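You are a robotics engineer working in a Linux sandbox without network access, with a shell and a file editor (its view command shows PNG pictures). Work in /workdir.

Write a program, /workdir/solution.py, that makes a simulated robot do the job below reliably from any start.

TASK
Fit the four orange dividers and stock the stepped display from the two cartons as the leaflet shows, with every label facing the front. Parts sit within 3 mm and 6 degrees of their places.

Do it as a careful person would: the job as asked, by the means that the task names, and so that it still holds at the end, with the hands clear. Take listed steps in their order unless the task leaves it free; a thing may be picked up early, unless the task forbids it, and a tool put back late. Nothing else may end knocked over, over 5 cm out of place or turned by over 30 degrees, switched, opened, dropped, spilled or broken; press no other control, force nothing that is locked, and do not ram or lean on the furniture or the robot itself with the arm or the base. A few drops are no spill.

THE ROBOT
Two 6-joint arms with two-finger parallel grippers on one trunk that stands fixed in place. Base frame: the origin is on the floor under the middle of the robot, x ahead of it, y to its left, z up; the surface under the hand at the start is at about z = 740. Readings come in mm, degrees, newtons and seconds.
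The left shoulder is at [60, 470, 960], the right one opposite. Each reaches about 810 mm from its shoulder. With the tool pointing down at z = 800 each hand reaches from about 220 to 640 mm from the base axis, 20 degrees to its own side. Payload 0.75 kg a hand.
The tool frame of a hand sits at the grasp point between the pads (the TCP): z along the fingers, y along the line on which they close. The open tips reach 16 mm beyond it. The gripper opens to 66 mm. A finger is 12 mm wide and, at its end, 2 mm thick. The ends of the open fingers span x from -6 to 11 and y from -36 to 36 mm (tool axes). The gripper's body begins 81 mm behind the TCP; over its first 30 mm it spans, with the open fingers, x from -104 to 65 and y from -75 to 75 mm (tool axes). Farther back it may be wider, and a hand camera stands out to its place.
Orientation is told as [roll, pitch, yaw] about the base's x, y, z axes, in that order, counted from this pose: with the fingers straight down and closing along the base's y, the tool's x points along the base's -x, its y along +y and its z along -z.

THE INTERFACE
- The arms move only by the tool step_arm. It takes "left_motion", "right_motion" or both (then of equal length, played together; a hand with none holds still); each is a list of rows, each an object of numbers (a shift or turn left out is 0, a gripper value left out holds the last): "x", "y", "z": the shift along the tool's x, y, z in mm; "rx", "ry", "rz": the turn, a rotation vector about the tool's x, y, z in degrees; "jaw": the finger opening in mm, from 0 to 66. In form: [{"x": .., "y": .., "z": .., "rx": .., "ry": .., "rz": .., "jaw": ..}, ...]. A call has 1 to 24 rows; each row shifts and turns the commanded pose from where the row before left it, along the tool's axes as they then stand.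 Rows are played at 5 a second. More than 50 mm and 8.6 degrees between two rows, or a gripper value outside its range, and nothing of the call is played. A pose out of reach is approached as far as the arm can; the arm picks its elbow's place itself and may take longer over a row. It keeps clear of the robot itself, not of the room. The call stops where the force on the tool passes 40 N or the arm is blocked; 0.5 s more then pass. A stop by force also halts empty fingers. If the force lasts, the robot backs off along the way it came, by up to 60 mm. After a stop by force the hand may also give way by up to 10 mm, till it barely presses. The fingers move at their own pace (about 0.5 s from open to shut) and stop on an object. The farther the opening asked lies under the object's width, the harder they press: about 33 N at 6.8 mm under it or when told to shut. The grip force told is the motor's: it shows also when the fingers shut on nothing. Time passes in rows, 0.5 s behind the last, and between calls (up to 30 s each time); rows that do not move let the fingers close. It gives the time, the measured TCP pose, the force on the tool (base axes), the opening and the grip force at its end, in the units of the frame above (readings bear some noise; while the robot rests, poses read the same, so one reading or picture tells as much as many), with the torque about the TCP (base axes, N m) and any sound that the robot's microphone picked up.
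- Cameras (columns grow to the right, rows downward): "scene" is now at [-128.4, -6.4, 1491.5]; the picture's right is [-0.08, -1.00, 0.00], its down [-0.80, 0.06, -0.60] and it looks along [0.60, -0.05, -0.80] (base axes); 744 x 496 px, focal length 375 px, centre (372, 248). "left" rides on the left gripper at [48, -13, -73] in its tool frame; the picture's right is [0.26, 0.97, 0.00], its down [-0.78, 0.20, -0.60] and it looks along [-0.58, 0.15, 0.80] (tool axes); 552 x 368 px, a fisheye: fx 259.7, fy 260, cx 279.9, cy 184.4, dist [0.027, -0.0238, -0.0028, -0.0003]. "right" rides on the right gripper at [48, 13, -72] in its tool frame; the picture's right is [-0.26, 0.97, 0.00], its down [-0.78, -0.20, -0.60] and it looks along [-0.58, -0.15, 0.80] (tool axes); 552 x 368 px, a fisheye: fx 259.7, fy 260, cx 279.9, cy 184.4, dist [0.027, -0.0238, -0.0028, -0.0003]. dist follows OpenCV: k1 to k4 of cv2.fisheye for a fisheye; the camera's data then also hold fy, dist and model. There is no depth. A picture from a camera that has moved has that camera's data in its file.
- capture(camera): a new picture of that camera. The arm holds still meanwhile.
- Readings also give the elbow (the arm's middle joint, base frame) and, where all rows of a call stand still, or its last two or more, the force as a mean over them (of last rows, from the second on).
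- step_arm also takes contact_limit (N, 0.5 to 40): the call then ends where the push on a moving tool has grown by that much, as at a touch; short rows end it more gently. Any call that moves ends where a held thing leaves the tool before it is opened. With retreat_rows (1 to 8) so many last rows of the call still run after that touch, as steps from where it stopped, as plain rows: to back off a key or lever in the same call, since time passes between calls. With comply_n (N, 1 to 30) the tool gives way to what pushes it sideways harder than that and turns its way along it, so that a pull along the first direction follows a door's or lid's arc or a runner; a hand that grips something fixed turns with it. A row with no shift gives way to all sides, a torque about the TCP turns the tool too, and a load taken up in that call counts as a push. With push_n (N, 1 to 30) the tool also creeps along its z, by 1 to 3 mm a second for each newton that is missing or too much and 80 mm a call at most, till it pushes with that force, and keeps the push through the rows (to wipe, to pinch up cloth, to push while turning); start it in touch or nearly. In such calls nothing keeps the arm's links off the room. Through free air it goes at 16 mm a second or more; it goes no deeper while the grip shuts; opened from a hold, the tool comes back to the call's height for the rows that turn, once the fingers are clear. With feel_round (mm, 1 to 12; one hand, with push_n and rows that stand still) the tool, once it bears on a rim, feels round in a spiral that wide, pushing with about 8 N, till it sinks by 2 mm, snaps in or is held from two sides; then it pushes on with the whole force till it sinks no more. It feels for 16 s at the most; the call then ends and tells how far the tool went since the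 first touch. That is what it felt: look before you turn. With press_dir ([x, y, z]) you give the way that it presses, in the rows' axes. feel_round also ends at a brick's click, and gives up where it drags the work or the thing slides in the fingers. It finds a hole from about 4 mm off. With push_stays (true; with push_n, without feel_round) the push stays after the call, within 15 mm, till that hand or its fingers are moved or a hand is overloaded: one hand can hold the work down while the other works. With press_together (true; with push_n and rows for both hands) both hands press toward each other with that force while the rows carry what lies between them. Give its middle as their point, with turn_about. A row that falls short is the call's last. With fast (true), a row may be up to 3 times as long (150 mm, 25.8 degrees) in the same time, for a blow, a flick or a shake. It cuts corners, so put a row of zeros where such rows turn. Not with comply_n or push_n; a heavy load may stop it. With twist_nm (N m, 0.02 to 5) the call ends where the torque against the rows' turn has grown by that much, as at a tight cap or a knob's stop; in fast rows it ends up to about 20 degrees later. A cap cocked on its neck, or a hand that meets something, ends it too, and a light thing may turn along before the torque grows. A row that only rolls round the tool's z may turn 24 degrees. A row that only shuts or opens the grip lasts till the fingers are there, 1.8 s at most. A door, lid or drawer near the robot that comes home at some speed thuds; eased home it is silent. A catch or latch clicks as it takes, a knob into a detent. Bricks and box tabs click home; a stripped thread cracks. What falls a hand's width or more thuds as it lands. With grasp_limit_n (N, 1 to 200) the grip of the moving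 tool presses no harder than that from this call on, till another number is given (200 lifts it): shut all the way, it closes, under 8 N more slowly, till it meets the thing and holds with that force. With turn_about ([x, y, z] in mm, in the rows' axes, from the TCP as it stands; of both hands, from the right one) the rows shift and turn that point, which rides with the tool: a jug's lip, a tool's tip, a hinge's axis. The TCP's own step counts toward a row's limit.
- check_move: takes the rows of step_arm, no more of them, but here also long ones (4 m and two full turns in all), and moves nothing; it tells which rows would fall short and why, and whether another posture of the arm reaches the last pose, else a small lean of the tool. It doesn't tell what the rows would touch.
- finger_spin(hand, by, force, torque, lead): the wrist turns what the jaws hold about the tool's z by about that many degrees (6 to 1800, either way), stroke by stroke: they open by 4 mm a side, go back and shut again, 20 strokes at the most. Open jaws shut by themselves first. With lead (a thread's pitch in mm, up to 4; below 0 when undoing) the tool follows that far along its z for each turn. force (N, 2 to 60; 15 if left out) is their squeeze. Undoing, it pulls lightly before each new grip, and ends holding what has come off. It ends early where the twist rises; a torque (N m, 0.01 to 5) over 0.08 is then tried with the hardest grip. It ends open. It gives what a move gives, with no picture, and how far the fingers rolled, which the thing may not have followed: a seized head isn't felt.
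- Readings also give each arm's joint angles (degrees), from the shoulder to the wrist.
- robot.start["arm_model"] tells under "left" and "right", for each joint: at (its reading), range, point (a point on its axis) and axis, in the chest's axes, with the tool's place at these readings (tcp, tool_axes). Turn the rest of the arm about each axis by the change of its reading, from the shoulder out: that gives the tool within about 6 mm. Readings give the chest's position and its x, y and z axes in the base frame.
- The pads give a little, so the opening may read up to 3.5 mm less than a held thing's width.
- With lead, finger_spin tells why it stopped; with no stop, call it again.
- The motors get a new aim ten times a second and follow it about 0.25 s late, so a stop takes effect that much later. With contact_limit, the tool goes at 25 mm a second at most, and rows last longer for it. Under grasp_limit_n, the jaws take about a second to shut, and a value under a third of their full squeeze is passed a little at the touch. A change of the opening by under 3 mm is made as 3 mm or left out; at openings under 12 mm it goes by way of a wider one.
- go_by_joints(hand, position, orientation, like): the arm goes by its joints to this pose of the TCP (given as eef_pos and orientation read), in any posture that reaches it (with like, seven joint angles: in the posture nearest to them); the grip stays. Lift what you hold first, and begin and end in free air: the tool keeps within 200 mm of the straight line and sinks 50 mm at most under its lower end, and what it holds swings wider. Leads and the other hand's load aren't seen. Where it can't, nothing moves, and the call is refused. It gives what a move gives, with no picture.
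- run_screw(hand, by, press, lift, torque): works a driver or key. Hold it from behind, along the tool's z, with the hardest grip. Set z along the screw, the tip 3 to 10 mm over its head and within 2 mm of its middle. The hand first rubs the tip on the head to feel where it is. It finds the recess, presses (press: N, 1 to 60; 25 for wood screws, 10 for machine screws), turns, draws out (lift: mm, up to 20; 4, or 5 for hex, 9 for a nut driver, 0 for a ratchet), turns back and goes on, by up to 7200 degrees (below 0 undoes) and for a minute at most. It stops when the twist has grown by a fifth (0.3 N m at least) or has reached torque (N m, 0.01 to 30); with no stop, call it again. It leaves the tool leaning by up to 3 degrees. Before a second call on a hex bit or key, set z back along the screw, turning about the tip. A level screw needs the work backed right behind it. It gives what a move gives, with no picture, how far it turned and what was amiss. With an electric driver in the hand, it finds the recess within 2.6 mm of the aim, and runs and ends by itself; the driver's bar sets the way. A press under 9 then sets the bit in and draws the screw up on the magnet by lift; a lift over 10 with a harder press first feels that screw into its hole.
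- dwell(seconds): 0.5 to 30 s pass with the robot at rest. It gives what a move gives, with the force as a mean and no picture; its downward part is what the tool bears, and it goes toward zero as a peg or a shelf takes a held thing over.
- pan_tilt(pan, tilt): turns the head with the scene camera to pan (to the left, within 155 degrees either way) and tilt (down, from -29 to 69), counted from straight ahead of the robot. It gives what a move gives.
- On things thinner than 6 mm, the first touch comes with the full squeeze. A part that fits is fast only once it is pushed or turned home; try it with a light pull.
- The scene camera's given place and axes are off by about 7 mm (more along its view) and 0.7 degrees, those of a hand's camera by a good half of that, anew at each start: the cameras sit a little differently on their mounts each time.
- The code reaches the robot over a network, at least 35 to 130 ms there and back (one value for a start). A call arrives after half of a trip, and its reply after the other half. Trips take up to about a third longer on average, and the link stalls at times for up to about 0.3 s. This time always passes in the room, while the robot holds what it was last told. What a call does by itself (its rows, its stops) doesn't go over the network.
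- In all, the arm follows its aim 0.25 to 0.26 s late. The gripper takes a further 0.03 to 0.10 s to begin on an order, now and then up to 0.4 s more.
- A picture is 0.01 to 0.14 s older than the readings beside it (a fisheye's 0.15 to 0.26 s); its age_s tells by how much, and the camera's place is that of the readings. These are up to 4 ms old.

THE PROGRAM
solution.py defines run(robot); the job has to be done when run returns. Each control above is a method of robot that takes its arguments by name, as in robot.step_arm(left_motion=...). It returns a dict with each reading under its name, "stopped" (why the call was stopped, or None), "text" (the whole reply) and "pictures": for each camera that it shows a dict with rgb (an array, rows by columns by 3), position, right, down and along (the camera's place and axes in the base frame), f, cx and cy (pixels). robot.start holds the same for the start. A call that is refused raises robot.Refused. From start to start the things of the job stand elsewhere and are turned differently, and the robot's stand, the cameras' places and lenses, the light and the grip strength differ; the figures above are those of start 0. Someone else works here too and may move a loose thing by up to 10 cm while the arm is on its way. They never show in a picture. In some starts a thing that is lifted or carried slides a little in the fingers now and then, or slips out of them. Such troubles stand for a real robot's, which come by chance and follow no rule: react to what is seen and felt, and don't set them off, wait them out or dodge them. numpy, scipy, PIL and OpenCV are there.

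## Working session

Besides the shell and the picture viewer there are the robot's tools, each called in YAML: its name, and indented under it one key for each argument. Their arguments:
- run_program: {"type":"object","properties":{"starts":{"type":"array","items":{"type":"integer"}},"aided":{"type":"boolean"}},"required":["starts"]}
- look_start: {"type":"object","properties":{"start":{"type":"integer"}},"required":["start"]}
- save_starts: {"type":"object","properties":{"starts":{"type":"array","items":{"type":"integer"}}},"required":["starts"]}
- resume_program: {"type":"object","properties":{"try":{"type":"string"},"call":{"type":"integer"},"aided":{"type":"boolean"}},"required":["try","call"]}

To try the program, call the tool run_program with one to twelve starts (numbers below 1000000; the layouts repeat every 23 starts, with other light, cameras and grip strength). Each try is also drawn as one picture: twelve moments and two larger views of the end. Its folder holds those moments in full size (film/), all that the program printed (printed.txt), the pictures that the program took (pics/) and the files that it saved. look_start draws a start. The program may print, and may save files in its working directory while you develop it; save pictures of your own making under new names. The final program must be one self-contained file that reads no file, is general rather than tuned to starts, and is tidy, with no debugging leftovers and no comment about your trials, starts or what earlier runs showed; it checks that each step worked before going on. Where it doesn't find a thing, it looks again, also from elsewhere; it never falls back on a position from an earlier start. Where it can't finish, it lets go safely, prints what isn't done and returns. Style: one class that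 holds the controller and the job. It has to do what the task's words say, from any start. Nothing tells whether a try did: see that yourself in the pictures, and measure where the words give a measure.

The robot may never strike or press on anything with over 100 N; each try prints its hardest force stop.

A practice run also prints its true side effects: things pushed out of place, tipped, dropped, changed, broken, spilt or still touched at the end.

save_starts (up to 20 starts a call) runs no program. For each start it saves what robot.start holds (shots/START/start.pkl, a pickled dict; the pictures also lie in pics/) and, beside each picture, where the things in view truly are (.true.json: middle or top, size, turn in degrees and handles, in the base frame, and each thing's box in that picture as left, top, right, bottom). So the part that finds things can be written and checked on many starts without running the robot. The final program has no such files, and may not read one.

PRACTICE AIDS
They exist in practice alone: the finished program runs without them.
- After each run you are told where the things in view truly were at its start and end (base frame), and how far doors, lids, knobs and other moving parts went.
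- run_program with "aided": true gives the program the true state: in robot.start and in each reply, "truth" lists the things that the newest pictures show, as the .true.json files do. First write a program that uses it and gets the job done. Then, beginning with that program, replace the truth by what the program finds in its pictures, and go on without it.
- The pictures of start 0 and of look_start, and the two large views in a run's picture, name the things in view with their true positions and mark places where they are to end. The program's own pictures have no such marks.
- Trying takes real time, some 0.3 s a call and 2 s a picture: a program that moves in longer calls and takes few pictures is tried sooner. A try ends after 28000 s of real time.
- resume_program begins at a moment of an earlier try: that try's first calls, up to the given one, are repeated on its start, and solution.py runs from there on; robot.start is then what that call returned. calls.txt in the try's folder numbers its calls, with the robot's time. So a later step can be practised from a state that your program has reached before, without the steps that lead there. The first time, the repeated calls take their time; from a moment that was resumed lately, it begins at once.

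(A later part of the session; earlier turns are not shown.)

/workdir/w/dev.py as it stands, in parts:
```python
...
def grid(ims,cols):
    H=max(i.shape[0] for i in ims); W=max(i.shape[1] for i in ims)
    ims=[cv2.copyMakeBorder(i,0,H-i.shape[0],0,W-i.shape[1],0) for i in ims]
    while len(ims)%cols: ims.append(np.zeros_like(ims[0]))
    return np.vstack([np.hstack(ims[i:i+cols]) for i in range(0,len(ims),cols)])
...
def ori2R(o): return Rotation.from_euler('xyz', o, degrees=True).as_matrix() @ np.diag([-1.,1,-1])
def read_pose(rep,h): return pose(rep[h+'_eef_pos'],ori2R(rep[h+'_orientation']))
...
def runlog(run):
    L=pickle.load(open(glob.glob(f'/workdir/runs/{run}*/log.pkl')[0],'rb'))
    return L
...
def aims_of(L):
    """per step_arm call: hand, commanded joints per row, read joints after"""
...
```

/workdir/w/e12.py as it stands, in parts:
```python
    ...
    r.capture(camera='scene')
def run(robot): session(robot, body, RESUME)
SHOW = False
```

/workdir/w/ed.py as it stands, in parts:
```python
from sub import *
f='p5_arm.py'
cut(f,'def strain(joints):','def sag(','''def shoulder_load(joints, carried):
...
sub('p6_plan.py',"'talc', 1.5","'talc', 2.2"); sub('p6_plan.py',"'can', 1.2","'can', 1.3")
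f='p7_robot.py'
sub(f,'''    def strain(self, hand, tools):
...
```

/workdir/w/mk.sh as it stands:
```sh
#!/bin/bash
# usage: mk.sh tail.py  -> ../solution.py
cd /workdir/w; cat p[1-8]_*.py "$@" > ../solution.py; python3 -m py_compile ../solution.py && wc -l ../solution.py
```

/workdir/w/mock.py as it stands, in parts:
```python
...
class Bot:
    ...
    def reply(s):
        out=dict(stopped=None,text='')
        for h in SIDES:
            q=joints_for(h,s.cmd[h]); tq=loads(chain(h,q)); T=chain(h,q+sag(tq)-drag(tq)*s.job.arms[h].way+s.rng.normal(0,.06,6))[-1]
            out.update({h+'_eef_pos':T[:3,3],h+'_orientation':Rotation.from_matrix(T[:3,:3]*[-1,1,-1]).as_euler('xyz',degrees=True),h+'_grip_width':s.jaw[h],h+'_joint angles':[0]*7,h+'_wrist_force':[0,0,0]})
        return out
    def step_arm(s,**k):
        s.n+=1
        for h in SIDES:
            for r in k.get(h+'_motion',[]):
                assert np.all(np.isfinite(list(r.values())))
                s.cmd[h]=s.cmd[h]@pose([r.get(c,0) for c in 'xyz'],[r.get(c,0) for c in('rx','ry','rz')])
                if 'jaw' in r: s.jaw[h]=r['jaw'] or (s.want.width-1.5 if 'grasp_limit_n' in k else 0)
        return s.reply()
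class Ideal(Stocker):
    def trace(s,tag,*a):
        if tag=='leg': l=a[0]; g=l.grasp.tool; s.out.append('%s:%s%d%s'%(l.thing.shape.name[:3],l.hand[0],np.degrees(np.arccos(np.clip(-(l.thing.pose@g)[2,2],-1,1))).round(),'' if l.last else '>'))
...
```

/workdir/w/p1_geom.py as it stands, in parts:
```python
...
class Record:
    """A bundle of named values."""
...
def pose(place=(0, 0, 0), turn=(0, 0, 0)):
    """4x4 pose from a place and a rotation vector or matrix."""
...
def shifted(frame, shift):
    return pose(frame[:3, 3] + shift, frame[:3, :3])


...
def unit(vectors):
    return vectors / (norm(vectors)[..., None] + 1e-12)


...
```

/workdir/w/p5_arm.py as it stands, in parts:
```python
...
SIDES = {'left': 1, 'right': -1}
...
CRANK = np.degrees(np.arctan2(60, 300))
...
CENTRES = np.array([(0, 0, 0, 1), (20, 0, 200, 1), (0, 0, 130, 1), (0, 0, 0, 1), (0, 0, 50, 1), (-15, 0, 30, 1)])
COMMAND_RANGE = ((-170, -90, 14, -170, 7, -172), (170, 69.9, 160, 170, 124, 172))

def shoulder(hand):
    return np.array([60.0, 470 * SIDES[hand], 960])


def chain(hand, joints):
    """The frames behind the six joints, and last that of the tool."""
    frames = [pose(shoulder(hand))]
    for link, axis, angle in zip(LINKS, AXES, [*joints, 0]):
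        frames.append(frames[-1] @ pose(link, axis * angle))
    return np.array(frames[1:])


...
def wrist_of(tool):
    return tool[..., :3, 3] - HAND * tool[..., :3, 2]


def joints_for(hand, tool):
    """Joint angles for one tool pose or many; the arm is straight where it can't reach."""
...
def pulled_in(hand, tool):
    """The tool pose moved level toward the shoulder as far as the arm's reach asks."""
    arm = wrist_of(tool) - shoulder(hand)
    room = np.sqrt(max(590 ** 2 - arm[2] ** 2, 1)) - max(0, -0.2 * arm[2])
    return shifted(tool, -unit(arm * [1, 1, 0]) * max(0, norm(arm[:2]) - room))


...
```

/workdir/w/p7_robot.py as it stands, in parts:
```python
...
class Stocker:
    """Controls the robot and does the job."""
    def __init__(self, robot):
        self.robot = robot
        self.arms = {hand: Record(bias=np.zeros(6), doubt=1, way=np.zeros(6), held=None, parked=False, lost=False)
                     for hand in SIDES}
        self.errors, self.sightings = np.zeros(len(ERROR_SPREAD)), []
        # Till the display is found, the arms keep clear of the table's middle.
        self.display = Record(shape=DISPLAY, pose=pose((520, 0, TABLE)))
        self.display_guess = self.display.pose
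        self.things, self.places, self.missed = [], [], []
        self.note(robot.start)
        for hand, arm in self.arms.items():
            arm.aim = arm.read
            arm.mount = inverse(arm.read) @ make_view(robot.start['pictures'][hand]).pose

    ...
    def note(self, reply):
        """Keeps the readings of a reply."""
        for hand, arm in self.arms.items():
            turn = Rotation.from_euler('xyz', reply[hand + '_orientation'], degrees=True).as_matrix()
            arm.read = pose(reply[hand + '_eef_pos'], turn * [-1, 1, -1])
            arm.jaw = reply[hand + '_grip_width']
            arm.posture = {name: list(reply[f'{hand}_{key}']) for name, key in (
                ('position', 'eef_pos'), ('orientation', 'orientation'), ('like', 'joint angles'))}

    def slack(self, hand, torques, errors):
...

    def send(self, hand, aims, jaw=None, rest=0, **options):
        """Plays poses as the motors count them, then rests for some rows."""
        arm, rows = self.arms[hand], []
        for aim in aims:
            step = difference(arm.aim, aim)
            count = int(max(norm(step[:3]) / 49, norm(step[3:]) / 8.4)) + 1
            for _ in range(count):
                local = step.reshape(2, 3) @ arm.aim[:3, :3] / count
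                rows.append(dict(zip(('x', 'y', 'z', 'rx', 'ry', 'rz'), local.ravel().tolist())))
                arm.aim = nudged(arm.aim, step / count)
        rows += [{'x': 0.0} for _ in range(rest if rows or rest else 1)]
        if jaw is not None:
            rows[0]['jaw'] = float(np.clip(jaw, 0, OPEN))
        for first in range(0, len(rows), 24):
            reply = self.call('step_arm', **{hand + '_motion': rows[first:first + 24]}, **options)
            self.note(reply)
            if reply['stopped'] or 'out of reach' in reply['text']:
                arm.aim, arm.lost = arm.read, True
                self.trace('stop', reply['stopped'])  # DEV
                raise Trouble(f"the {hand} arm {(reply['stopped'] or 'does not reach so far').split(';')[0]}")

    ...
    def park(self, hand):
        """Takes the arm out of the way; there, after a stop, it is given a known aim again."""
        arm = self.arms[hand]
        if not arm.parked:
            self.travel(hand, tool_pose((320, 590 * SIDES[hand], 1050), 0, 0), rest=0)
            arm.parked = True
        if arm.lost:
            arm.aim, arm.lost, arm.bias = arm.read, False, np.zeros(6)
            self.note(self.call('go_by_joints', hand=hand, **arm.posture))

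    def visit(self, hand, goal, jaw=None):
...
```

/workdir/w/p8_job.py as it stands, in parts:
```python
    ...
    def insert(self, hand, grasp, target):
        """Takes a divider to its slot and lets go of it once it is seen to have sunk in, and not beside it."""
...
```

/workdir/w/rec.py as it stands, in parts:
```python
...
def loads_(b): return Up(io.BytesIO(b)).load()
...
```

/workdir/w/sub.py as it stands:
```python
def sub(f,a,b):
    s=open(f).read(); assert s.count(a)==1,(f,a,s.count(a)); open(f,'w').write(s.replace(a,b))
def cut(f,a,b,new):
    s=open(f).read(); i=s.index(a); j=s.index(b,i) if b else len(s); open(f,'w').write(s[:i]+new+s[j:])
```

View /workdir/runs/035_start928/film.png

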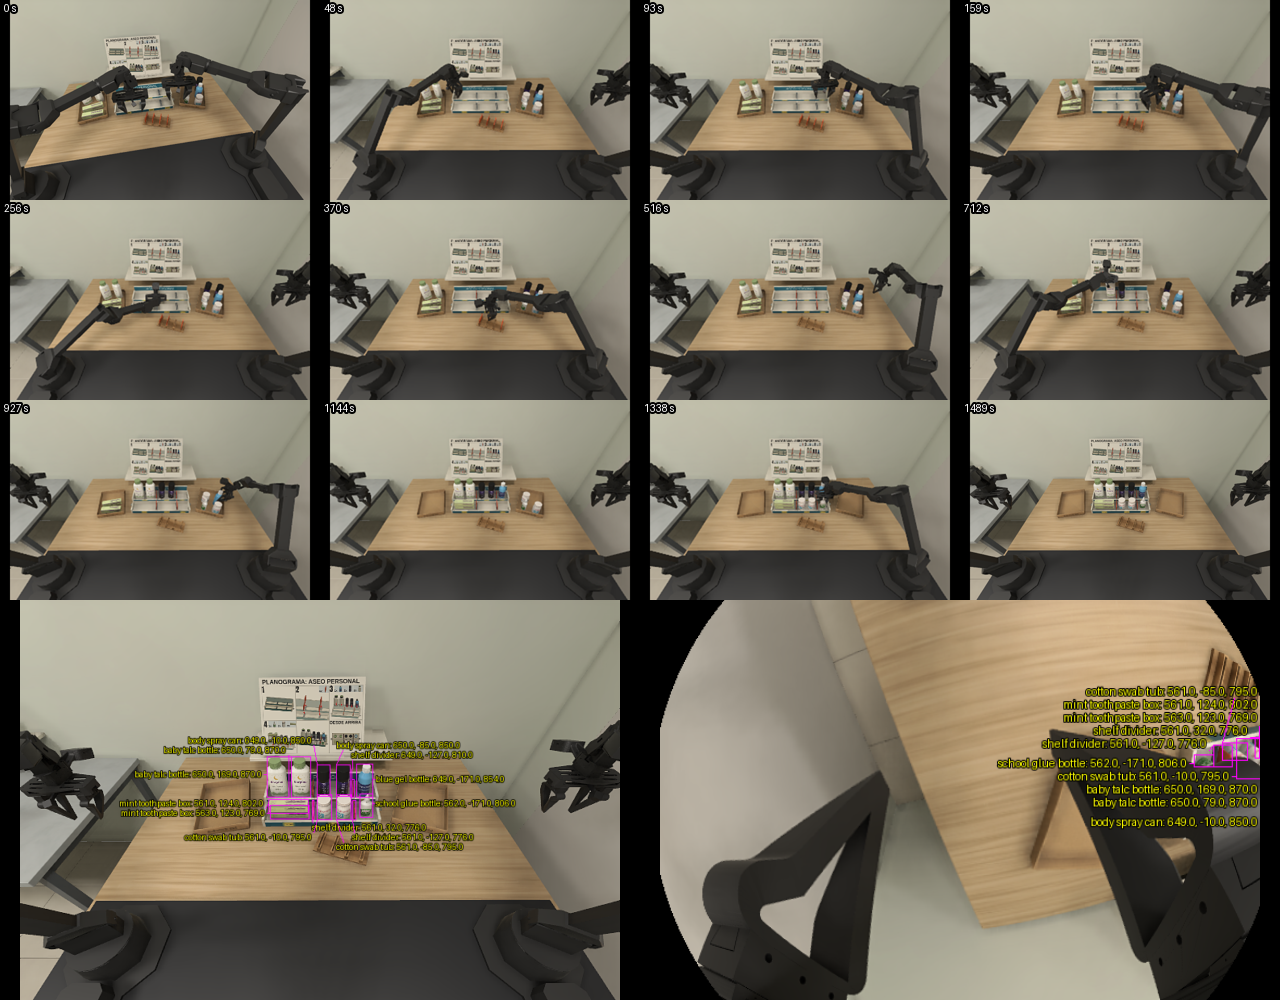

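```bash
cd /workdir/runs/035_start928; ls pics | grep png | tail -16; cd /workdir/w; python3 - <<'E'
from dev import *
fs=sorted(glob.glob('../runs/035_start928/pics/*.png'))[-16:]
ims=[]
for f in fs[:8]:
    im=cv2.imread(f)[::-1,::-1].copy(); cv2.putText(im,os.path.basename(f),(5,20),0,.6,(0,255,255),1); ims.append(im[:368,:552])
cv2.imwrite('a.png',grid(ims,3))
E
sed -n 60,140p dev.py
```

```text
668_right.png
673_right.png
677_left.png
680_right.png
683_right.png
686_right.png
689_right.png
693_left.png
697_right.png
700_left.png
703_right.png
706_left.png
708_left.png
711_left.png
715_right.png
717_right.png
        for u in px: cv2.circle(im,tuple((((u+.5)*sc-.5)*16).round().astype(int).tolist()),8,col,-1,cv2.LINE_AA,4)
    return im

def names(): return {'shelf divider': DIVIDER, 'divider rest': REST, 'shallow carton': CARTON, 'baby talc bottle': TALC, 'body spray can': CAN, 'blue gel bottle': GEL,
         'mint toothpaste box': BOX, 'cotton swab tub': TUB, 'school glue bottle': GLUE}
def things_of(tr): return [T_(names()[t['name']],truth_pose(t),name=t['name']) for t in tr if t['name'] in names()]
def upright(view,centre,size,px=420,g=.8):
    """pinhole crop looking at centre, z up"""
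    eye=view.pose[:3,3]; f=unit(centre-eye); r=unit(np.cross(f,Z)); d=np.cross(f,r); a=np.linspace(-size/2,size/2,px)
    P=centre+a[None,:,None]*r+a[:,None,None]*d; im=lookup(view.image,project(view,P),cv2.INTER_CUBIC)
    return (np.clip(im/np.percentile(view.image[...,1],97)*.9,0,1)**g*255).astype(np.uint8)
def with_cartons(th):
    th=[t for t in th if t.name!='shallow carton']
    for n,rel in(('blue gel bottle',pose((0,-45,4),(0,0,70))),('baby talc bottle',pose((80,45,4),(0,0,35)))):
        t=[t for t in th if t.name==n][0]; th.append(T_(CARTON,t.pose@inverse(rel),name='shallow carton',home=False))
    return th
_src=open(os.path.dirname(os.path.abspath(__file__))+'/rec.py').read()
exec(_src[:_src.index('class Rec:')])
def runlog(run):
    L=pickle.load(open(glob.glob(f'/workdir/runs/{run}*/log.pkl')[0],'rb'))
    return L
def picture(L,n):
    k,a,rep=L['log'][n-L.get('base',0)]; p=dict(rep['pictures'][a['camera']])
    if p['rgb'].ndim<3: p['rgb']=cv2.imdecode(p['rgb'],1)
    return a['camera'],p
def revive(L,state,n=None):
    s=Stocker.__new__(Stocker); s.missed=[]; vars(s).update(loads_(state)); s.robot=Record(Refused=KeyError,capture=lambda camera:{'pictures':{camera:picture(L,n)[1]}}); s.trace=lambda *a:None
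    return s
def aims_of(L):
    """per step_arm call: hand, commanded joints per row, read joints after"""
    log=L['log']; out=[]
    if L.get('base'): st=loads_(L['states'][min(L['states'])]); aim={h:st['arms'][h].aim for h in SIDES}
    else: aim={h:read_pose(log[0][2],h) for h in SIDES}
    for n,(k,a,rep) in enumerate(log):
        if k=='go_by_joints': aim[a['hand']]=pose(a['position'],ori2R(a['orientation']))
        if k!='step_arm': continue
        for h in SIDES:
            if h+'_motion' in a:
                P=[]
                for r in a[h+'_motion']: aim[h]=aim[h]@pose([r.get(c,0) for c in 'xyz'],[r.get(c,0) for c in('rx','ry','rz')]); P.append(aim[h])
                out.append(Record(n=n+L.get('base',0),hand=h,cmd=joints_for(h,np.array(P)),q=np.array(rep[h+'_joint angles'])[[0,1,3,4,5,6]],read=joints_for(h,read_pose(rep,h)),jaw=rep[h+'_grip_width'],stopped=rep['stopped'],force=np.array(rep[h+'_wrist_force']),time=rep['time'],text=rep['text']))
                if rep['stopped']: aim[h]=read_pose(rep,h)
    return out
```

View /workdir/w/a.png

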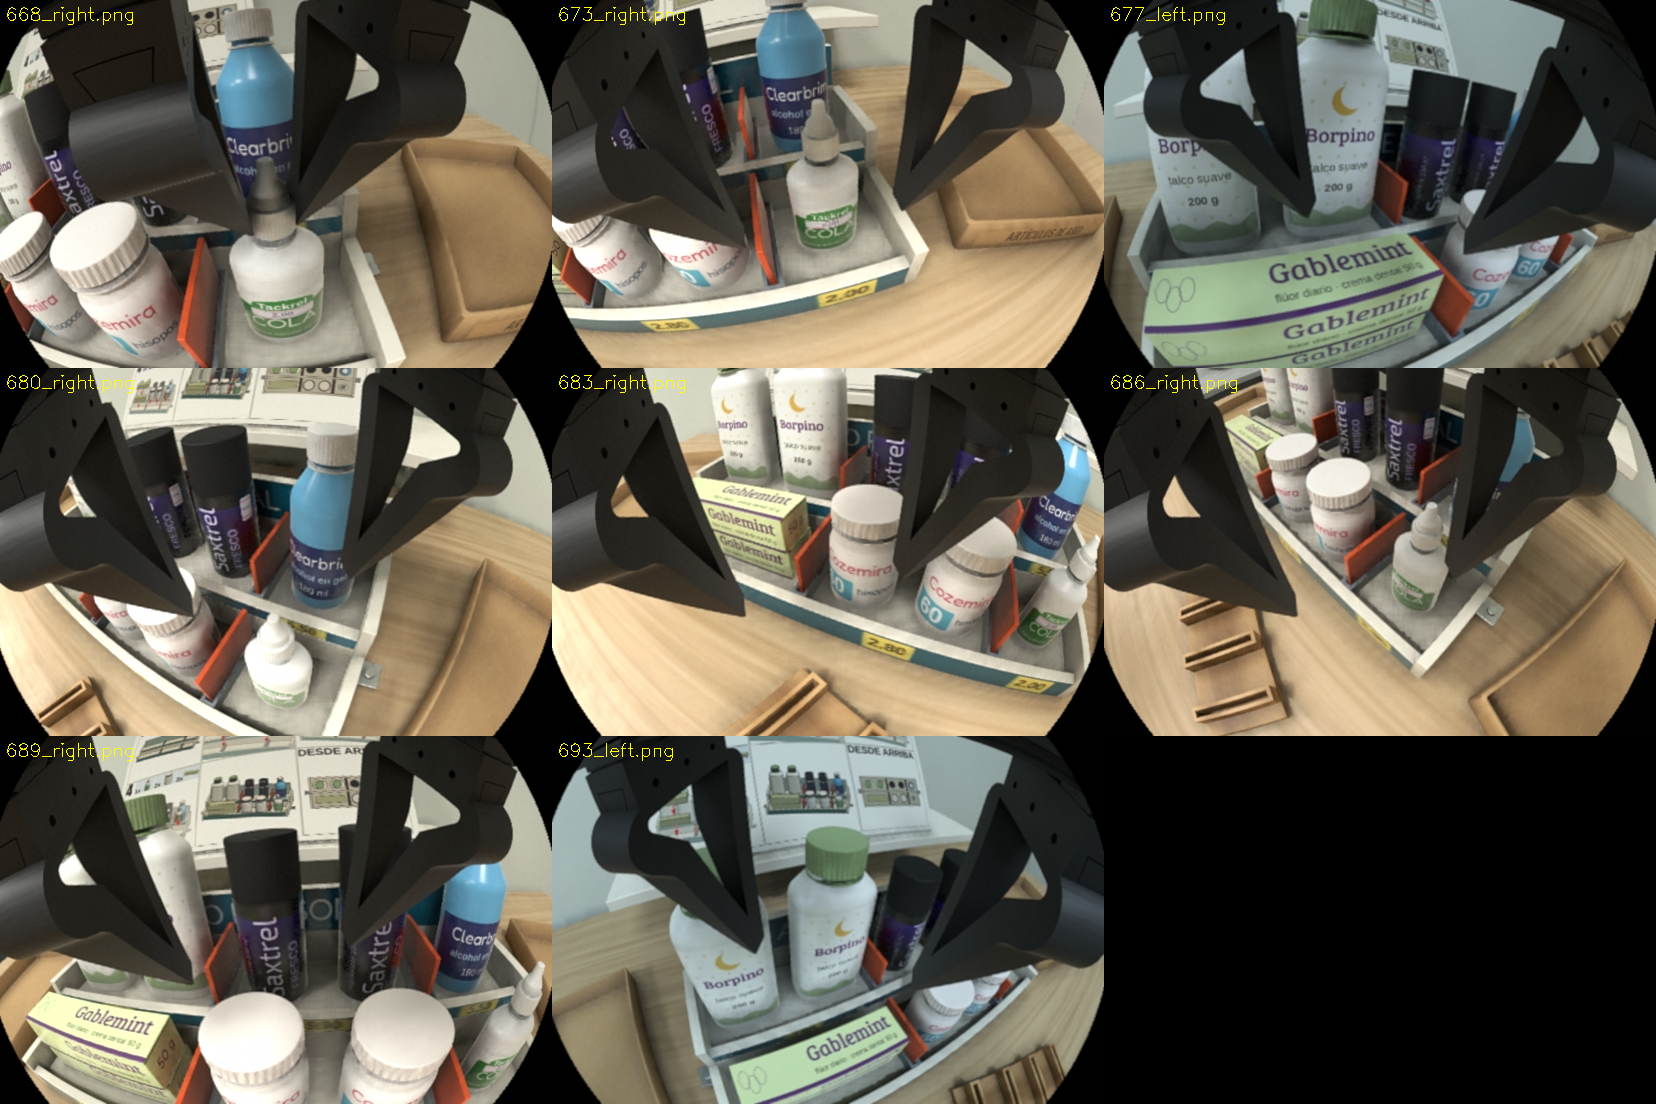

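```bash
cd /workdir/w; export OMP_NUM_THREADS=1 OPENBLAS_NUM_THREADS=1; python3 - <<'E'
from dev import *
L=runlog('034_start690')
for h in SIDES:
    d=[]
    for k,a,rep in L['log']:
        if h+'_joint angles' in rep:
            q=joints_for(h,read_pose(rep,h)); s=-SIDES[h]
            d.append(np.array(rep[h+'_joint angles'])-np.insert(q*[s,1,1,s,1,s],2,0))
    d=np.array(d); print(h,d.mean(0),d.std(0),np.abs(d).max(0))
m=L['log'][0][2]['arm_model']; print({k:(v if k!='joints' else None) for k,v in m['left'].items()} if isinstance(m['left'],dict) else m['left'])
print(m['left'])
# bias over time
for run in ['034_start690','034_start692','034_start695','034_start700','034_start703']:
    L=runlog(run); ks=sorted(L['states'])
    print(run,[ (n,a['hand']) for n,(k,a,_) in enumerate(L['log']) if k=='go_by_joints'])
    for h in SIDES: print('  ',h,np.mean([loads_(L['states'][k])['arms'][h].bias for k in ks[2:]],0))
E
python3 drift.py 034_start690 034_start692 030_start 2>&1 | tail -12
```

```text
left [ 0.01  0.1   0.   -0.12 -0.01  0.05 -0.04] [0.04 0.04 0.   0.07 0.06 0.06 0.07] [0.14 0.35 0.   0.5  0.26 0.29 0.32]
right [ 0.    0.11  0.   -0.13  0.01  0.06 -0.05] [0.04 0.05 0.   0.08 0.06 0.07 0.06] [0.1  0.25 0.   0.45 0.24 0.24 0.27]
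{'at': [60.58, 16.7, 0.0, 65.14, 0.16, 99.02, 60.28], 'range': [[-175.0, 175.0], [-104.0, 70.0], [0.0, 0.0], [2.0, 178.0], [-175.0, 175.0], [-105.0, 126.0], [-175.0, 175.0]], 'point': [[60.0, 470.0, -48.0], [60.0, 470.0, 0.0], [60.0, 470.0, 0.0], [130.4, 345.2, 270.2], [227.6, 172.8, 298.6], [276.2, 86.6, 312.8], [275.2, 87.8, 208.1]], 'axis': [[0.0, 0.0, -1.0], [0.871, 0.4913, 0.0], [0.0, 0.0, 0.0], [0.871, 0.4913, 0.0], [-0.4863, 0.8622, -0.1419], [0.8712, 0.4909, -0.0028], [0.0098, -0.0117, 0.9999]], 'slides': [False, False, False, False, False, False, False], 'tcp': [274.4, 88.9, 113.1], 'tool_axes': [[-0.9999, 0.0047, 0.009], [0.0048, 0.9999, 0.0116], [-0.009, 0.0117, -0.9999]]}
{'at': [60.58, 16.7, 0.0, 65.14, 0.16, 99.02, 60.28], 'range': [[-175.0, 175.0], [-104.0, 70.0], [0.0, 0.0], [2.0, 178.0], [-175.0, 175.0], [-105.0, 126.0], [-175.0, 175.0]], 'point': [[60.0, 470.0, -48.0], [60.0, 470.0, 0.0], [60.0, 470.0, 0.0], [130.4, 345.2, 270.2], [227.6, 172.8, 298.6], [276.2, 86.6, 312.8], [275.2, 87.8, 208.1]], 'axis': [[0.0, 0.0, -1.0], [0.871, 0.4913, 0.0], [0.0, 0.0, 0.0], [0.871, 0.4913, 0.0], [-0.4863, 0.8622, -0.1419], [0.8712, 0.4909, -0.0028], [0.0098, -0.0117, 0.9999]], 'slides': [False, False, False, False, False, False, False], 'tcp': [274.4, 88.9, 113.1], 'tool_axes': [[-0.9999, 0.0047, 0.009], [0.0048, 0.9999, 0.0116], [-0.009, 0.0117, -0.9999]]}
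034_start690 []
   left [-0.07 -0.16  0.39  0.68 -0.31 -0.3 ]
   right [-0.03 -0.47  0.95 -0.22 -0.55  0.13]
034_start692 [(617, 'right')]
   left [-0.04  0.    0.05  0.63 -0.21 -0.11]
   right [ 0.11 -0.32  0.19 -0.31 -0.2   0.21]
034_start695 [(428, 'left'), (529, 'left')]
   left [-0.04  0.11 -0.71  0.19  0.28 -0.  ]
   right [-0.16 -0.88  0.08  1.05 -0.24 -0.35]
034_start700 []
   left [-0.07  0.02 -0.19  0.29  0.21 -0.28]
   right [ 0.01  0.19 -0.42 -0.39  0.03  0.15]
034_start703 []
   left [ 0.09 -0.43  1.    0.44 -0.59  0.06]
   right [-0.13 -0.33 -0.58  0.89  0.03 -0.1 ]
690 left from 0 109 offset [-0.05  0.78  9.03 -1.1  -0.32  0.09] rms 1.56 -> 0.86 elbow err near straight -0.9
690 right from 0 183 offset [ 0.63  0.64  6.92  0.58 -0.68  0.02] rms 1.48 -> 0.81 elbow err near straight -2.3
692 left from 0 100 offset [-0.78 -0.96 10.94 -1.02 -0.45  0.11] rms 1.37 -> 0.88 elbow err near straight -0.2
692 right from 0 200 offset [-0.62 -1.01  7.19  0.73 -0.65 -0.16] rms 1.40 -> 0.97 elbow err near straight -0.8
692 right from 617 81 offset [ 0.08 -0.53  0.16 -0.13  0.25  0.  ] rms 0.79 -> 0.72 elbow err near straight 0.2
art left from 0 96 offset [ 0.75 -0.06  8.88 -0.85 -0.34  0.07] rms 1.47 -> 0.84 elbow err near straight -1.1
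art right from 0 187 offset [ 0.1  -0.41  5.5   0.46 -0.79  0.  ] rms 1.39 -> 0.96 elbow err near straight -1.6
```

```bash
cd /workdir/w; python3 - <<'E'
from sub import *
sub('p7_robot.py',"held=None, parked=False, lost=False)","held=None, parked=False, lost=True)")
sub('p7_robot.py',"""            arm.jaw = reply[hand + '_grip_width']
            arm.posture = {name: list(reply[f'{hand}_{key}']) for name, key in (
                ('position', 'eef_pos'), ('orientation', 'orientation'), ('like', 'joint angles'))}
""","""            arm.jaw, arm.elbow = reply[hand + '_grip_width'], reply[hand + '_joint angles'][3]
""")
sub('p7_robot.py','''    def send(self, hand, aims''','''    def aim_anew(self, hand, aim):
        """Gives the motors a known aim, with the elbow bent the usual way."""
        arm, mirror = self.arms[hand], -SIDES[hand]
        like = np.insert(joints_for(hand, aim) * [mirror, 1, 1, mirror, 1, mirror], 2, 0)
        turn = Rotation.from_matrix(aim[:3, :3] * [-1, 1, -1]).as_euler('xyz', degrees=True)
        self.note(self.call('go_by_joints', hand=hand, position=aim[:3, 3].tolist(), orientation=turn.tolist(),
                            like=like.tolist()))
        arm.aim, arm.lost, arm.bias = aim, False, np.zeros(6)

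    def send(self, hand, aims''')
sub('p7_robot.py',"""            if reply['stopped'] or 'out of reach' in reply['text']:
                arm.aim, arm.lost = arm.read, True
                self.trace('stop', reply['stopped'])  # DEV
""","""            if reply['stopped'] or 'out of reach' in reply['text'] or arm.elbow < CRANK:
                arm.aim, arm.lost = arm.read, True
                self.trace('stop', reply['stopped'], arm.elbow)  # DEV
                if not reply['stopped']:
                    self.aim_anew(hand, shifted(arm.read, 8 * (unit(shoulder(hand) - wrist_of(arm.read)) + Z)))
""")
sub('p7_robot.py',"""        \"\"\"Takes the arm out of the way; there, after a stop, it is given a known aim again.\"\"\"
""","""        \"\"\"Takes the arm out of the way; there, at first and after a stop, it is given a known aim.\"\"\"
""")
sub('p7_robot.py',"""            arm.aim, arm.lost, arm.bias = arm.read, False, np.zeros(6)
            self.note(self.call('go_by_joints', hand=hand, **arm.posture))
""","""            self.aim_anew(hand, arm.read)
""")
sub('p5_arm.py',"(-170, -90, 14, -170, 7, -172)","(-170, -90, 16, -170, 7, -172)")
sub('mock.py',"h+'_joint angles':[0]*7","h+'_joint angles':np.insert(q,2,0)")
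sub('mock.py',"    def step_arm(s,**k):","    def go_by_joints(s,hand,position,orientation,like): s.cmd[hand]=pose(position,ori2R(orientation)); return s.reply()\n    def step_arm(s,**k):")
open('e13.py','w').write('''
def run(robot):
    s = Stocker.__new__(Stocker); s.robot = robot; s.errors = np.zeros(34); s.trace = print
    s.arms = {hand: Record(bias=np.zeros(6), doubt=1, way=np.zeros(6), held=None, parked=False, lost=True) for hand in SIDES}
    s.note(robot.start); np.set_printoptions(suppress=True, precision=2, linewidth=200)
    call = s.call
    def loud(c, **k):
        r = call(c, **k); print(c, r.get('time'), r['left_joint angles'], r['left_eef_pos'], r['stopped'], [l for l in r['text'].split('\\n') if 'reach' in l or 'short' in l]); return r
    s.call = loud
    for h, a in s.arms.items(): a.aim = a.read
    a = s.arms['left']; print(robot.start['left_joint angles'], robot.start['left_eef_pos'])
    try: s.send('left', [], rest=1)
    except Trouble as t: print('Trouble', t)
    print('aim', joints_for('left', a.aim))
    s.send('left', [shifted(a.aim, (-60, 60, 60))], rest=2)
    q0 = joints_for('left', a.aim); q1 = np.array([10, 55, 35, 0, 25, 0.])
    s.send('left', [chain('left', q0 + (q1 - q0) * t)[-1] for t in np.linspace(0, 1, 20)], rest=2)
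    for q in ([10, 69.9, 30, 0, 20, 0], [10, 70.2, 30, 0, 20, 0], [10, 70.5, 30, 0, 20, 0], [10, 71, 30, 0, 20, 0], [10, 60, 16, 0, 30, 0], [10, 69.9, 16, 0, 30, 0], [10, 72, 30, 0, 20, 0]):
        q0 = joints_for('left', a.aim); print('to', q)
        try: s.send('left', [chain('left', q0 + (np.array(q) - q0) * t)[-1] for t in np.linspace(0, 1, 10)], rest=3)
        except Trouble as t: print('Trouble', t)
''')
E
./mk.sh e13.py; export OMP_NUM_THREADS=1 OPENBLAS_NUM_THREADS=1; timeout 500 python3 mock.py "(0,9)"
```

```text
2156 ../solution.py
0 div:l60 div:r35 div:l35 div:r24 can:r24> can:r53 tal:l45^74 can:r45^74 tal:l35^74 gel:r35^74 too:l14 too:l12> too:l18 tub:r35 tub:r24 glu:r24 | open 0 calls 305 41s
9 div:l60 div:r35 div:l35 div:r24 can:r24> can:r53 tal:l53^74 can:r35^58 tal:l66^74 gel:r35 too:l14 too:l14 tub:r35^58 tub:r24 glu:r24 | open 0 calls 290 41s
```

resume_program:
  try: "035_start939"
  call: 289

```text
start 939: the program crashed; ended at 688 s after 4 calls; force stops 2, the hardest at 40 N; side effects: st talc0 is still touched; picture: runs/041_start939/film.png
truly, at the start (base frame, mm): shelf divider middle [391.0, 61.0, 772.0], turned -88.0 degrees; shelf divider middle [393.0, 11.0, 772.0], turned -88.0 degrees; shelf divider middle [394.0, -39.0, 772.0], turned -88.0 degrees; shelf divider middle [396.0, -89.0, 772.0], turned -88.0 degrees; baby talc bottle middle [725.0, 381.0, 828.0], turned -69.0 degrees; baby talc bottle middle [703.0, 289.0, 828.0], turned -154.0 degrees; body spray can middle [676.0, -371.0, 808.0], turned -49.0 degrees; body spray can middle [647.0, -457.0, 808.0], turned -154.0 degrees; blue gel bottle middle [567.0, -430.0, 812.0], turned -39.0 degrees; mint toothpaste box middle [627.0, 359.0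, 761.0], turned -100.0 degrees; mint toothpaste box middle [554.0, 377.0, 761.0], turned -109.0 degrees; cotton swab tub middle [595.0, -344.0, 787.0], turned -174.0 degrees; cotton swab tub middle [486.0, -402.0, 787.0], turned -69.0 degrees; school glue bottle middle [515.0, -317.0, 798.0], turned -164.0 degrees; divider rest middle [393.0, -14.0, 752.0], turned -88.0 degrees; shallow carton middle [581.0, -387.0, 757.0], turned -109.0 degrees
truly, at the end (base frame, mm): shelf divider middle [561.0, 32.0, 776.0], turned -90.0 degrees; shelf divider middle [648.0, -127.0, 810.0], turned -90.0 degrees; shelf divider middle [650.0, 32.0, 810.0], turned -90.0 degrees; shelf divider middle [561.0, -127.0, 776.0], turned -90.0 degrees; baby talc bottle middle [621.0, 96.0, 872.0], turned -90.0 degrees; baby talc bottle middle [703.0, 289.0, 828.0], turned -154.0 degrees; body spray can middle [676.0, -371.0, 808.0], turned -49.0 degrees; body spray can middle [650.0, -10.0, 850.0], turned -89.0 degrees; blue gel bottle middle [567.0, -430.0, 812.0], turned -39.0 degrees; mint toothpaste box middle [627.0, 359.0, 761.0], turned -100.0 degrees; mint toothpaste box middle [555.0, 377.0, 761.0], turned -109.0 degrees; cotton swab tub middle [595.0, -344.0, 787.0], turned -174.0 degrees; cotton swab tub middle [486.0, -402.0, 787.0], turned -69.0 degrees; school glue bottle middle [515.0, -317.0, 798.0], turned -164.0 degrees; leaflet middle [884.0, 0.0, 1013.0], turned -90.0 degrees; shallow carton middle [637.0, 356.0, 757.0], turned -104.0 degrees
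[37.3, 67.1, 0.0, 7.1, -19.0, 66.1, 18.8] [663.5, 85.1, 959.1]
step_arm 683.7 [37.3, 67.1, 0.0, 7.1, -19.0, 66.1, 18.8] [663.5, 85.2, 959.4] None []
stop None 7.1
go_by_joints 685.1 [37.3, 67.5, 0.0, 8.6, -19.1, 67.8, 20.3] [658.5, 89.6, 939.7] stopped (left hand): the force on the tool passed its limit at 40 N (the readings are from after the stop); the commanded pose is now the measured one []
Trouble the left arm does not reach so far
aim [-37.29  55.77  28.44  20.92  56.57 -22.72]
step_arm 687.0 [37.7, 67.1, 0.0, 7.1, -18.6, 75.7, 20.2] [640.8, 99.9, 940.8] None []
stop None 7.1
go_by_joints 688.5 [38.3, 65.7, 0.0, 8.1, -18.5, 81.0, 20.9] [623.7, 105.3, 942.8] stopped (left hand): the force on the tool passed its limit at 40 N (the readings are from after the stop); the commanded pose is now the measured one []
Traceback (most recent call last):
  File "solution.py", line 2150, in run
    s.send('left', [shifted(a.aim, (-60, 60, 60))], rest=2)
    ~~~~~~^^^^^^^^^^^^^^^^^^^^^^^^^^^^^^^^^^^^^^^^^^^^^^^^^
  File "solution.py", line 1356, in send
    raise Trouble(f"the {hand} arm {(reply['stopped'] or 'does not reach so far').split(';')[0]}")
<run_path>.Trouble: the left arm does not reach so far
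```

```bash
cd /workdir/w; python3 - <<'E'
from sub import *
cut('p7_robot.py','    def aim_anew','    def send(self','''    def aim_anew(self, hand, aim):
        """Gives the motors a known aim, in free air and with the elbow bent the usual way."""
        arm, mirror = self.arms[hand], -SIDES[hand]
        like = np.insert(joints_for(hand, aim) * [mirror, 1, 1, mirror, 1, mirror], 2, 0)
        turn = Rotation.from_matrix(aim[:3, :3] * [-1, 1, -1]).as_euler('xyz', degrees=True)
        reply = self.call('go_by_joints', hand=hand, position=aim[:3, 3].tolist(), orientation=turn.tolist(),
                          like=like.tolist())
        self.note(reply)
        arm.lost, arm.bias = bool(reply['stopped']), np.zeros(6)
        arm.aim = arm.read if arm.lost else aim

    def unlock_elbow(self, hand):
        """An elbow that has passed its straight position stays there; this lifts the arm clear and bends it back."""
        arm = self.arms[hand]
        up = dict(zip('xyz', (6 * arm.read[2, :3]).tolist()))
        self.note(self.call('step_arm', **{hand + '_motion': [up] * 18}))
        self.aim_anew(hand, pulled_in(hand, shifted(arm.read, 20 * Z)))

''')
sub('p7_robot.py',"""                if not reply['stopped']:
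                    self.aim_anew(hand, shifted(arm.read, 8 * (unit(shoulder(hand) - wrist_of(arm.read)) + Z)))
""","""                if arm.elbow < CRANK:
                    self.unlock_elbow(hand)
""")
E
./mk.sh e13.py
```

```text
2165 ../solution.py
```

resume_program:
  try: "035_start939"
  call: 289

```text
start 939: the program crashed; ended at 697 s after 6 calls; force stops 0; side effects: none; picture: runs/042_start939/film.png
truly, at the start (base frame, mm): shelf divider middle [391.0, 61.0, 772.0], turned -88.0 degrees; shelf divider middle [393.0, 11.0, 772.0], turned -88.0 degrees; shelf divider middle [394.0, -39.0, 772.0], turned -88.0 degrees; shelf divider middle [396.0, -89.0, 772.0], turned -88.0 degrees; baby talc bottle middle [725.0, 381.0, 828.0], turned -69.0 degrees; baby talc bottle middle [703.0, 289.0, 828.0], turned -154.0 degrees; body spray can middle [676.0, -371.0, 808.0], turned -49.0 degrees; body spray can middle [647.0, -457.0, 808.0], turned -154.0 degrees; blue gel bottle middle [567.0, -430.0, 812.0], turned -39.0 degrees; mint toothpaste box middle [627.0, 359.0, 761.0], turned -100.0 degrees; mint toothpaste box middle [554.0, 377.0, 761.0], turned -109.0 degrees; cotton swab tub middle [595.0, -344.0, 787.0], turned -174.0 degrees; cotton swab tub middle [486.0, -402.0, 787.0], turned -69.0 degrees; school glue bottle middle [515.0, -317.0, 798.0], turned -164.0 degrees; divider rest middle [393.0, -14.0, 752.0], turned -88.0 degrees; shallow carton middle [581.0, -387.0, 757.0], turned -109.0 degrees
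truly, at the end (base frame, mm): shelf divider middle [561.0, 32.0, 776.0], turned -90.0 degrees; shelf divider middle [648.0, -127.0, 810.0], turned -90.0 degrees; shelf divider middle [650.0, 32.0, 810.0], turned -90.0 degrees; shelf divider middle [561.0, -127.0, 776.0], turned -90.0 degrees; baby talc bottle middle [650.0, 78.0, 870.0], turned -90.0 degrees; baby talc bottle middle [703.0, 289.0, 828.0], turned -154.0 degrees; body spray can middle [676.0, -371.0, 808.0], turned -49.0 degrees; body spray can middle [650.0, -10.0, 850.0], turned -89.0 degrees; blue gel bottle middle [567.0, -430.0, 812.0], turned -39.0 degrees; mint toothpaste box middle [627.0, 359.0, 761.0], turned -100.0 degrees; mint toothpaste box middle [555.0, 377.0, 761.0], turned -109.0 degrees; cotton swab tub middle [595.0, -344.0, 787.0], turned -174.0 degrees; cotton swab tub middle [486.0, -402.0, 787.0], turned -69.0 degrees; school glue bottle middle [515.0, -317.0, 798.0], turned -164.0 degrees; leaflet middle [884.0, 0.0, 1013.0], turned -90.0 degrees; shallow carton middle [637.0, 356.0, 757.0], turned -104.0 degrees
[37.3, 67.1, 0.0, 7.1, -19.0, 66.1, 18.8] [663.5, 85.1, 959.1]
step_arm 683.7 [37.3, 67.1, 0.0, 7.1, -19.0, 66.1, 18.8] [663.5, 85.2, 959.4] None []
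stop None 7.1
step_arm 687.9 [36.9, 60.7, 0.0, 6.8, -15.4, 71.4, 14.8] [647.7, 91.9, 1024.9] None []
go_by_joints 689.0 [36.9, 61.1, 0.0, 6.9, -15.0, 79.1, 13.3] [630.9, 105.1, 1003.6] None []
Trouble the left arm does not reach so far
aim [-36.88  42.8   37.65  17.1   58.93 -18.79]
step_arm 690.5 [36.9, 61.1, 0.0, 6.9, -15.0, 81.1, 13.1] [626.5, 109.0, 1000.1] None []
stop None 6.9
step_arm 695.2 [36.9, 61.3, 0.0, 8.4, -15.0, 81.7, 13.1] [624.0, 111.0, 986.3] stopped in row 18 (left hand): the arm was blocked; the commanded pose is now the measured one []
go_by_joints 696.5 [36.9, 63.0, 0.0, 7.0, -14.9, 89.7, 11.7] [605.3, 124.9, 964.9] None []
Traceback (most recent call last):
  File "solution.py", line 2159, in run
    s.send('left', [shifted(a.aim, (-60, 60, 60))], rest=2)
    ~~~~~~^^^^^^^^^^^^^^^^^^^^^^^^^^^^^^^^^^^^^^^^^^^^^^^^^
  File "solution.py", line 1365, in send
    raise Trouble(f"the {hand} arm {(reply['stopped'] or 'does not reach so far').split(';')[0]}")
<run_path>.Trouble: the left arm does not reach so far
```

```bash
cd /workdir/w; cat > e13.py <<'E'

def run(robot):
    s = Stocker.__new__(Stocker); s.robot = robot; s.errors = np.zeros(34); s.trace = print
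    s.arms = {hand: Record(bias=np.zeros(6), doubt=1, way=np.zeros(6), held=None, parked=False, lost=True) for hand in SIDES}
    s.note(robot.start); np.set_printoptions(suppress=True, precision=2, linewidth=200)
    call = s.call
    def loud(c, **k):
        r = call(c, **k); print(c, r.get('time'), r['left_joint angles'], r['left_eef_pos'], r['left_wrist_force'], r['stopped'], [l for l in r['text'].split('\n') if not l.startswith(('left_', 'right_', 'chest', 'time', 'head'))]); return r
    s.call = loud
    for h, a in s.arms.items(): a.aim = a.read
    a = s.arms['left']; print(robot.start['left_joint angles'], robot.start['left_eef_pos'])
    up = dict(zip('xyz', (6 * a.read[2, :3]).tolist()))
    s.note(s.call('step_arm', left_motion=[up] * 18))
    for q in ([-35, 40, 45, 15, 60, -15], [-30, 25, 65, 10, 65, -15], [20, 15, 80, 0, 80, 0]):
        print('to', q, chain('left', q)[-1][:3, 3])
        try: s.aim_anew('left', chain('left', q)[-1])
        except Trouble as t: print('Trouble', t)
        s.call('dwell', seconds=1.5)
E
./mk.sh e13.py
```

```text
2162 ../solution.py
```

resume_program:
  try: "035_start939"
  call: 289

```text
start 939: the program ran to its end; ended at 697 s after 7 calls; force stops 0; side effects: none; picture: runs/043_start939/film.png
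truly, at the start (base frame, mm): shelf divider middle [391.0, 61.0, 772.0], turned -88.0 degrees; shelf divider middle [393.0, 11.0, 772.0], turned -88.0 degrees; shelf divider middle [394.0, -39.0, 772.0], turned -88.0 degrees; shelf divider middle [396.0, -89.0, 772.0], turned -88.0 degrees; baby talc bottle middle [725.0, 381.0, 828.0], turned -69.0 degrees; baby talc bottle middle [703.0, 289.0, 828.0], turned -154.0 degrees; body spray can middle [676.0, -371.0, 808.0], turned -49.0 degrees; body spray can middle [647.0, -457.0, 808.0], turned -154.0 degrees; blue gel bottle middle [567.0, -430.0, 812.0], turned -39.0 degrees; mint toothpaste box middle [627.0, 359.0, 761.0], turned -100.0 degrees; mint toothpaste box middle [554.0, 377.0, 761.0], turned -109.0 degrees; cotton swab tub middle [595.0, -344.0, 787.0], turned -174.0 degrees; cotton swab tub middle [486.0, -402.0, 787.0], turned -69.0 degrees; school glue bottle middle [515.0, -317.0, 798.0], turned -164.0 degrees; divider rest middle [393.0, -14.0, 752.0], turned -88.0 degrees; shallow carton middle [581.0, -387.0, 757.0], turned -109.0 degrees
truly, at the end (base frame, mm): shelf divider middle [561.0, 32.0, 776.0], turned -90.0 degrees; shelf divider middle [648.0, -127.0, 810.0], turned -90.0 degrees; shelf divider middle [650.0, 32.0, 810.0], turned -90.0 degrees; shelf divider middle [561.0, -127.0, 776.0], turned -90.0 degrees; baby talc bottle middle [650.0, 78.0, 870.0], turned -90.0 degrees; baby talc bottle middle [703.0, 289.0, 828.0], turned -154.0 degrees; body spray can middle [676.0, -371.0, 808.0], turned -49.0 degrees; body spray can middle [650.0, -10.0, 850.0], turned -89.0 degrees; blue gel bottle middle [567.0, -430.0, 812.0], turned -39.0 degrees; mint toothpaste box middle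 [627.0, 359.0, 761.0], turned -100.0 degrees; mint toothpaste box middle [555.0, 377.0, 761.0], turned -109.0 degrees; cotton swab tub middle [595.0, -344.0, 787.0], turned -174.0 degrees; cotton swab tub middle [486.0, -402.0, 787.0], turned -69.0 degrees; school glue bottle middle [515.0, -317.0, 798.0], turned -164.0 degrees; shallow carton middle [637.0, 356.0, 757.0], turned -104.0 degrees; shallow carton middle [581.0, -387.0, 757.0], turned -109.0 degrees
[37.3, 67.1, 0.0, 7.1, -19.0, 66.1, 18.8] [663.5, 85.1, 959.1]
step_arm 687.1 [36.9, 61.3, 0.0, 6.8, -15.5, 70.9, 14.9] [648.7, 90.8, 1019.3] [20.9, -15.2, 5.3] None ["left joints allow a turn about the tool's z of: [200.0, -150.0]"]
to [-35, 40, 45, 15, 60, -15] [ 619.56  132.86 1019.6 ]
go_by_joints 688.2 [35.3, 61.7, 0.0, 7.1, -13.5, 84.7, 9.8] [625.0, 127.4, 984.6] [23.5, -16.7, 11.1] None []
dwell 690.3 [35.3, 61.8, 0.0, 7.1, -13.5, 85.0, 9.8] [624.1, 127.7, 983.2] [23.8, -16.2, 10.7] None []
to [-30, 25, 65, 10, 65, -15] [ 565.55  214.43 1028.21]
go_by_joints 691.4 [32.5, 61.5, 0.0, 7.2, -11.3, 96.8, 9.5] [604.2, 169.6, 969.9] [21.0, -13.9, 5.2] None []
dwell 693.5 [32.5, 61.5, 0.0, 7.2, -11.3, 96.9, 9.5] [603.9, 169.8, 970.8] [21.6, -13.3, 5.8] None []
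to [20, 15, 80, 0, 80, 0] [ 484.62  624.55 1009.06]
go_by_joints 695.2 [-19.3, 60.0, 0.0, 7.3, -0.4, 125.5, 0.4] [552.3, 643.8, 979.1] [27.0, 9.3, 6.2] None []
dwell 697.3 [-18.7, 60.0, 0.0, 7.3, -0.3, 125.5, 0.4] [554.5, 638.1, 979.6] [26.6, 9.3, 6.5] None []
```

```bash
cd /workdir/w; cat > e13.py <<'E'

def run(robot):
    s = Stocker.__new__(Stocker); s.robot = robot; s.errors = np.zeros(34); s.trace = print
    s.arms = {hand: Record(bias=np.zeros(6), doubt=1, way=np.zeros(6), held=None, parked=False, lost=True) for hand in SIDES}
    s.note(robot.start); np.set_printoptions(suppress=True, precision=2, linewidth=200)
    call = s.call
    def loud(c, **k):
        r = call(c, **k); print(c, r.get('time'), r['left_joint angles'], r['left_eef_pos'], r['left_wrist_force'], r['stopped'], [l for l in r['text'].split('\n') if not l.startswith(('left_', 'right_', 'chest', 'time', 'head', 'left joints'))]); return r
    s.call = loud
    for h, a in s.arms.items(): a.aim = a.read
    a = s.arms['left']; print(robot.start['left_joint angles'], robot.start['left_eef_pos'])
    def go(step, n):
        s.note(s.call('step_arm', left_motion=[dict(zip('xyz', (step / n @ a.aim[:3, :3]).tolist()))] * n))
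    go(108 * Z, 18)
    s.aim_anew('left', shifted(a.read, 25 * Z))
    out = unit(wrist_of(a.read) - shoulder('left')); down = unit(np.cross(out, np.cross(out, Z)))
    print(out, down)
    go(6 * out, 3)
    go(0 * out, 3)
    go(20 * down - 8 * out, 1)
    go(-10 * out, 3)
    go(-30 * out, 5)
E
./mk.sh e13.py; export OMP_NUM_THREADS=1 OPENBLAS_NUM_THREADS=1; python3 - <<'E'
from dev import *
for d in sorted(glob.glob('../runs/034*')):
    L=runlog(os.path.basename(d)); A=aims_of(L)
    e=np.array([a.cmd[:,2].min() for a in A]); r=np.array([a.q[2] for a in A]); sh=np.array([a.cmd[:,1].max() for a in A])
    print(d[-3:],'min cmd',np.sort(e)[:6].round(1),'min read',np.sort(r)[:4],'shoulder',np.sort(sh)[-3:].round(1),(sh>69.5).sum(), sum('out of reach' in a.text for a in A))
E
```

```text
2166 ../solution.py
690 min cmd [31.5 31.7 32.  32.  32.3 33. ] min read [28.2 30.3 30.4 30.5] shoulder [68.7 68.9 68.9] 0 0
692 min cmd [20.9 21.7 22.5 23.5 29.3 29.3] min read [21.4 23.2 28.6 30. ] shoulder [67.6 68.4 68.9] 0 0
695 min cmd [26.7 27.2 27.6 28.6 30.6 30.6] min read [28.2 29.4 31.3 31.3] shoulder [68.2 69.3 69.3] 0 0
696 min cmd [21.7 22.7 30.4 31.4 31.4 31.7] min read [16.6 28.7 31.6 33.5] shoulder [68.2 68.3 69.5] 1 0
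697 min cmd [30.3 31.3 31.9 32.1 32.2 32.3] min read [28.7 29.7 30.1 31.4] shoulder [66.7 67.9 67.9] 0 0
700 min cmd [26.4 26.9 27.3 27.8 29.  29.8] min read [26.9 27.6 29.8 29.8] shoulder [66.4 67.5 67.5] 0 0
701 min cmd [28.6 28.9 30.  30.1 30.2 30.2] min read [26.3 28.7 29.3 29.5] shoulder [65.3 66.6 66.6] 0 0
702 min cmd [28.9 29.1 29.5 30.  32.8 32.8] min read [28.  29.3 32.  32.5] shoulder [68.1 68.7 68.7] 0 0
703 min cmd [27.6 27.9 28.1 28.1 28.9 29. ] min read [25.5 25.9 30.1 30.3] shoulder [67.1 67.1 67.1] 0 0
708 min cmd [31.7 32.5 33.8 34.2 35.7 35.8] min read [30.6 31.7 34.6 35.1] shoulder [63.1 63.2 64.2] 0 0
710 min cmd [30.2 30.5 32.7 33.4 33.5 33.7] min read [24.  26.3 31.3 32. ] shoulder [63.7 64.3 64.6] 0 0
711 min cmd [27.7 28.1 28.9 30.  30.1 30.7] min read [27.2 29.5 31.  33.3] shoulder [64.7 65.2 65.2] 0 0
```

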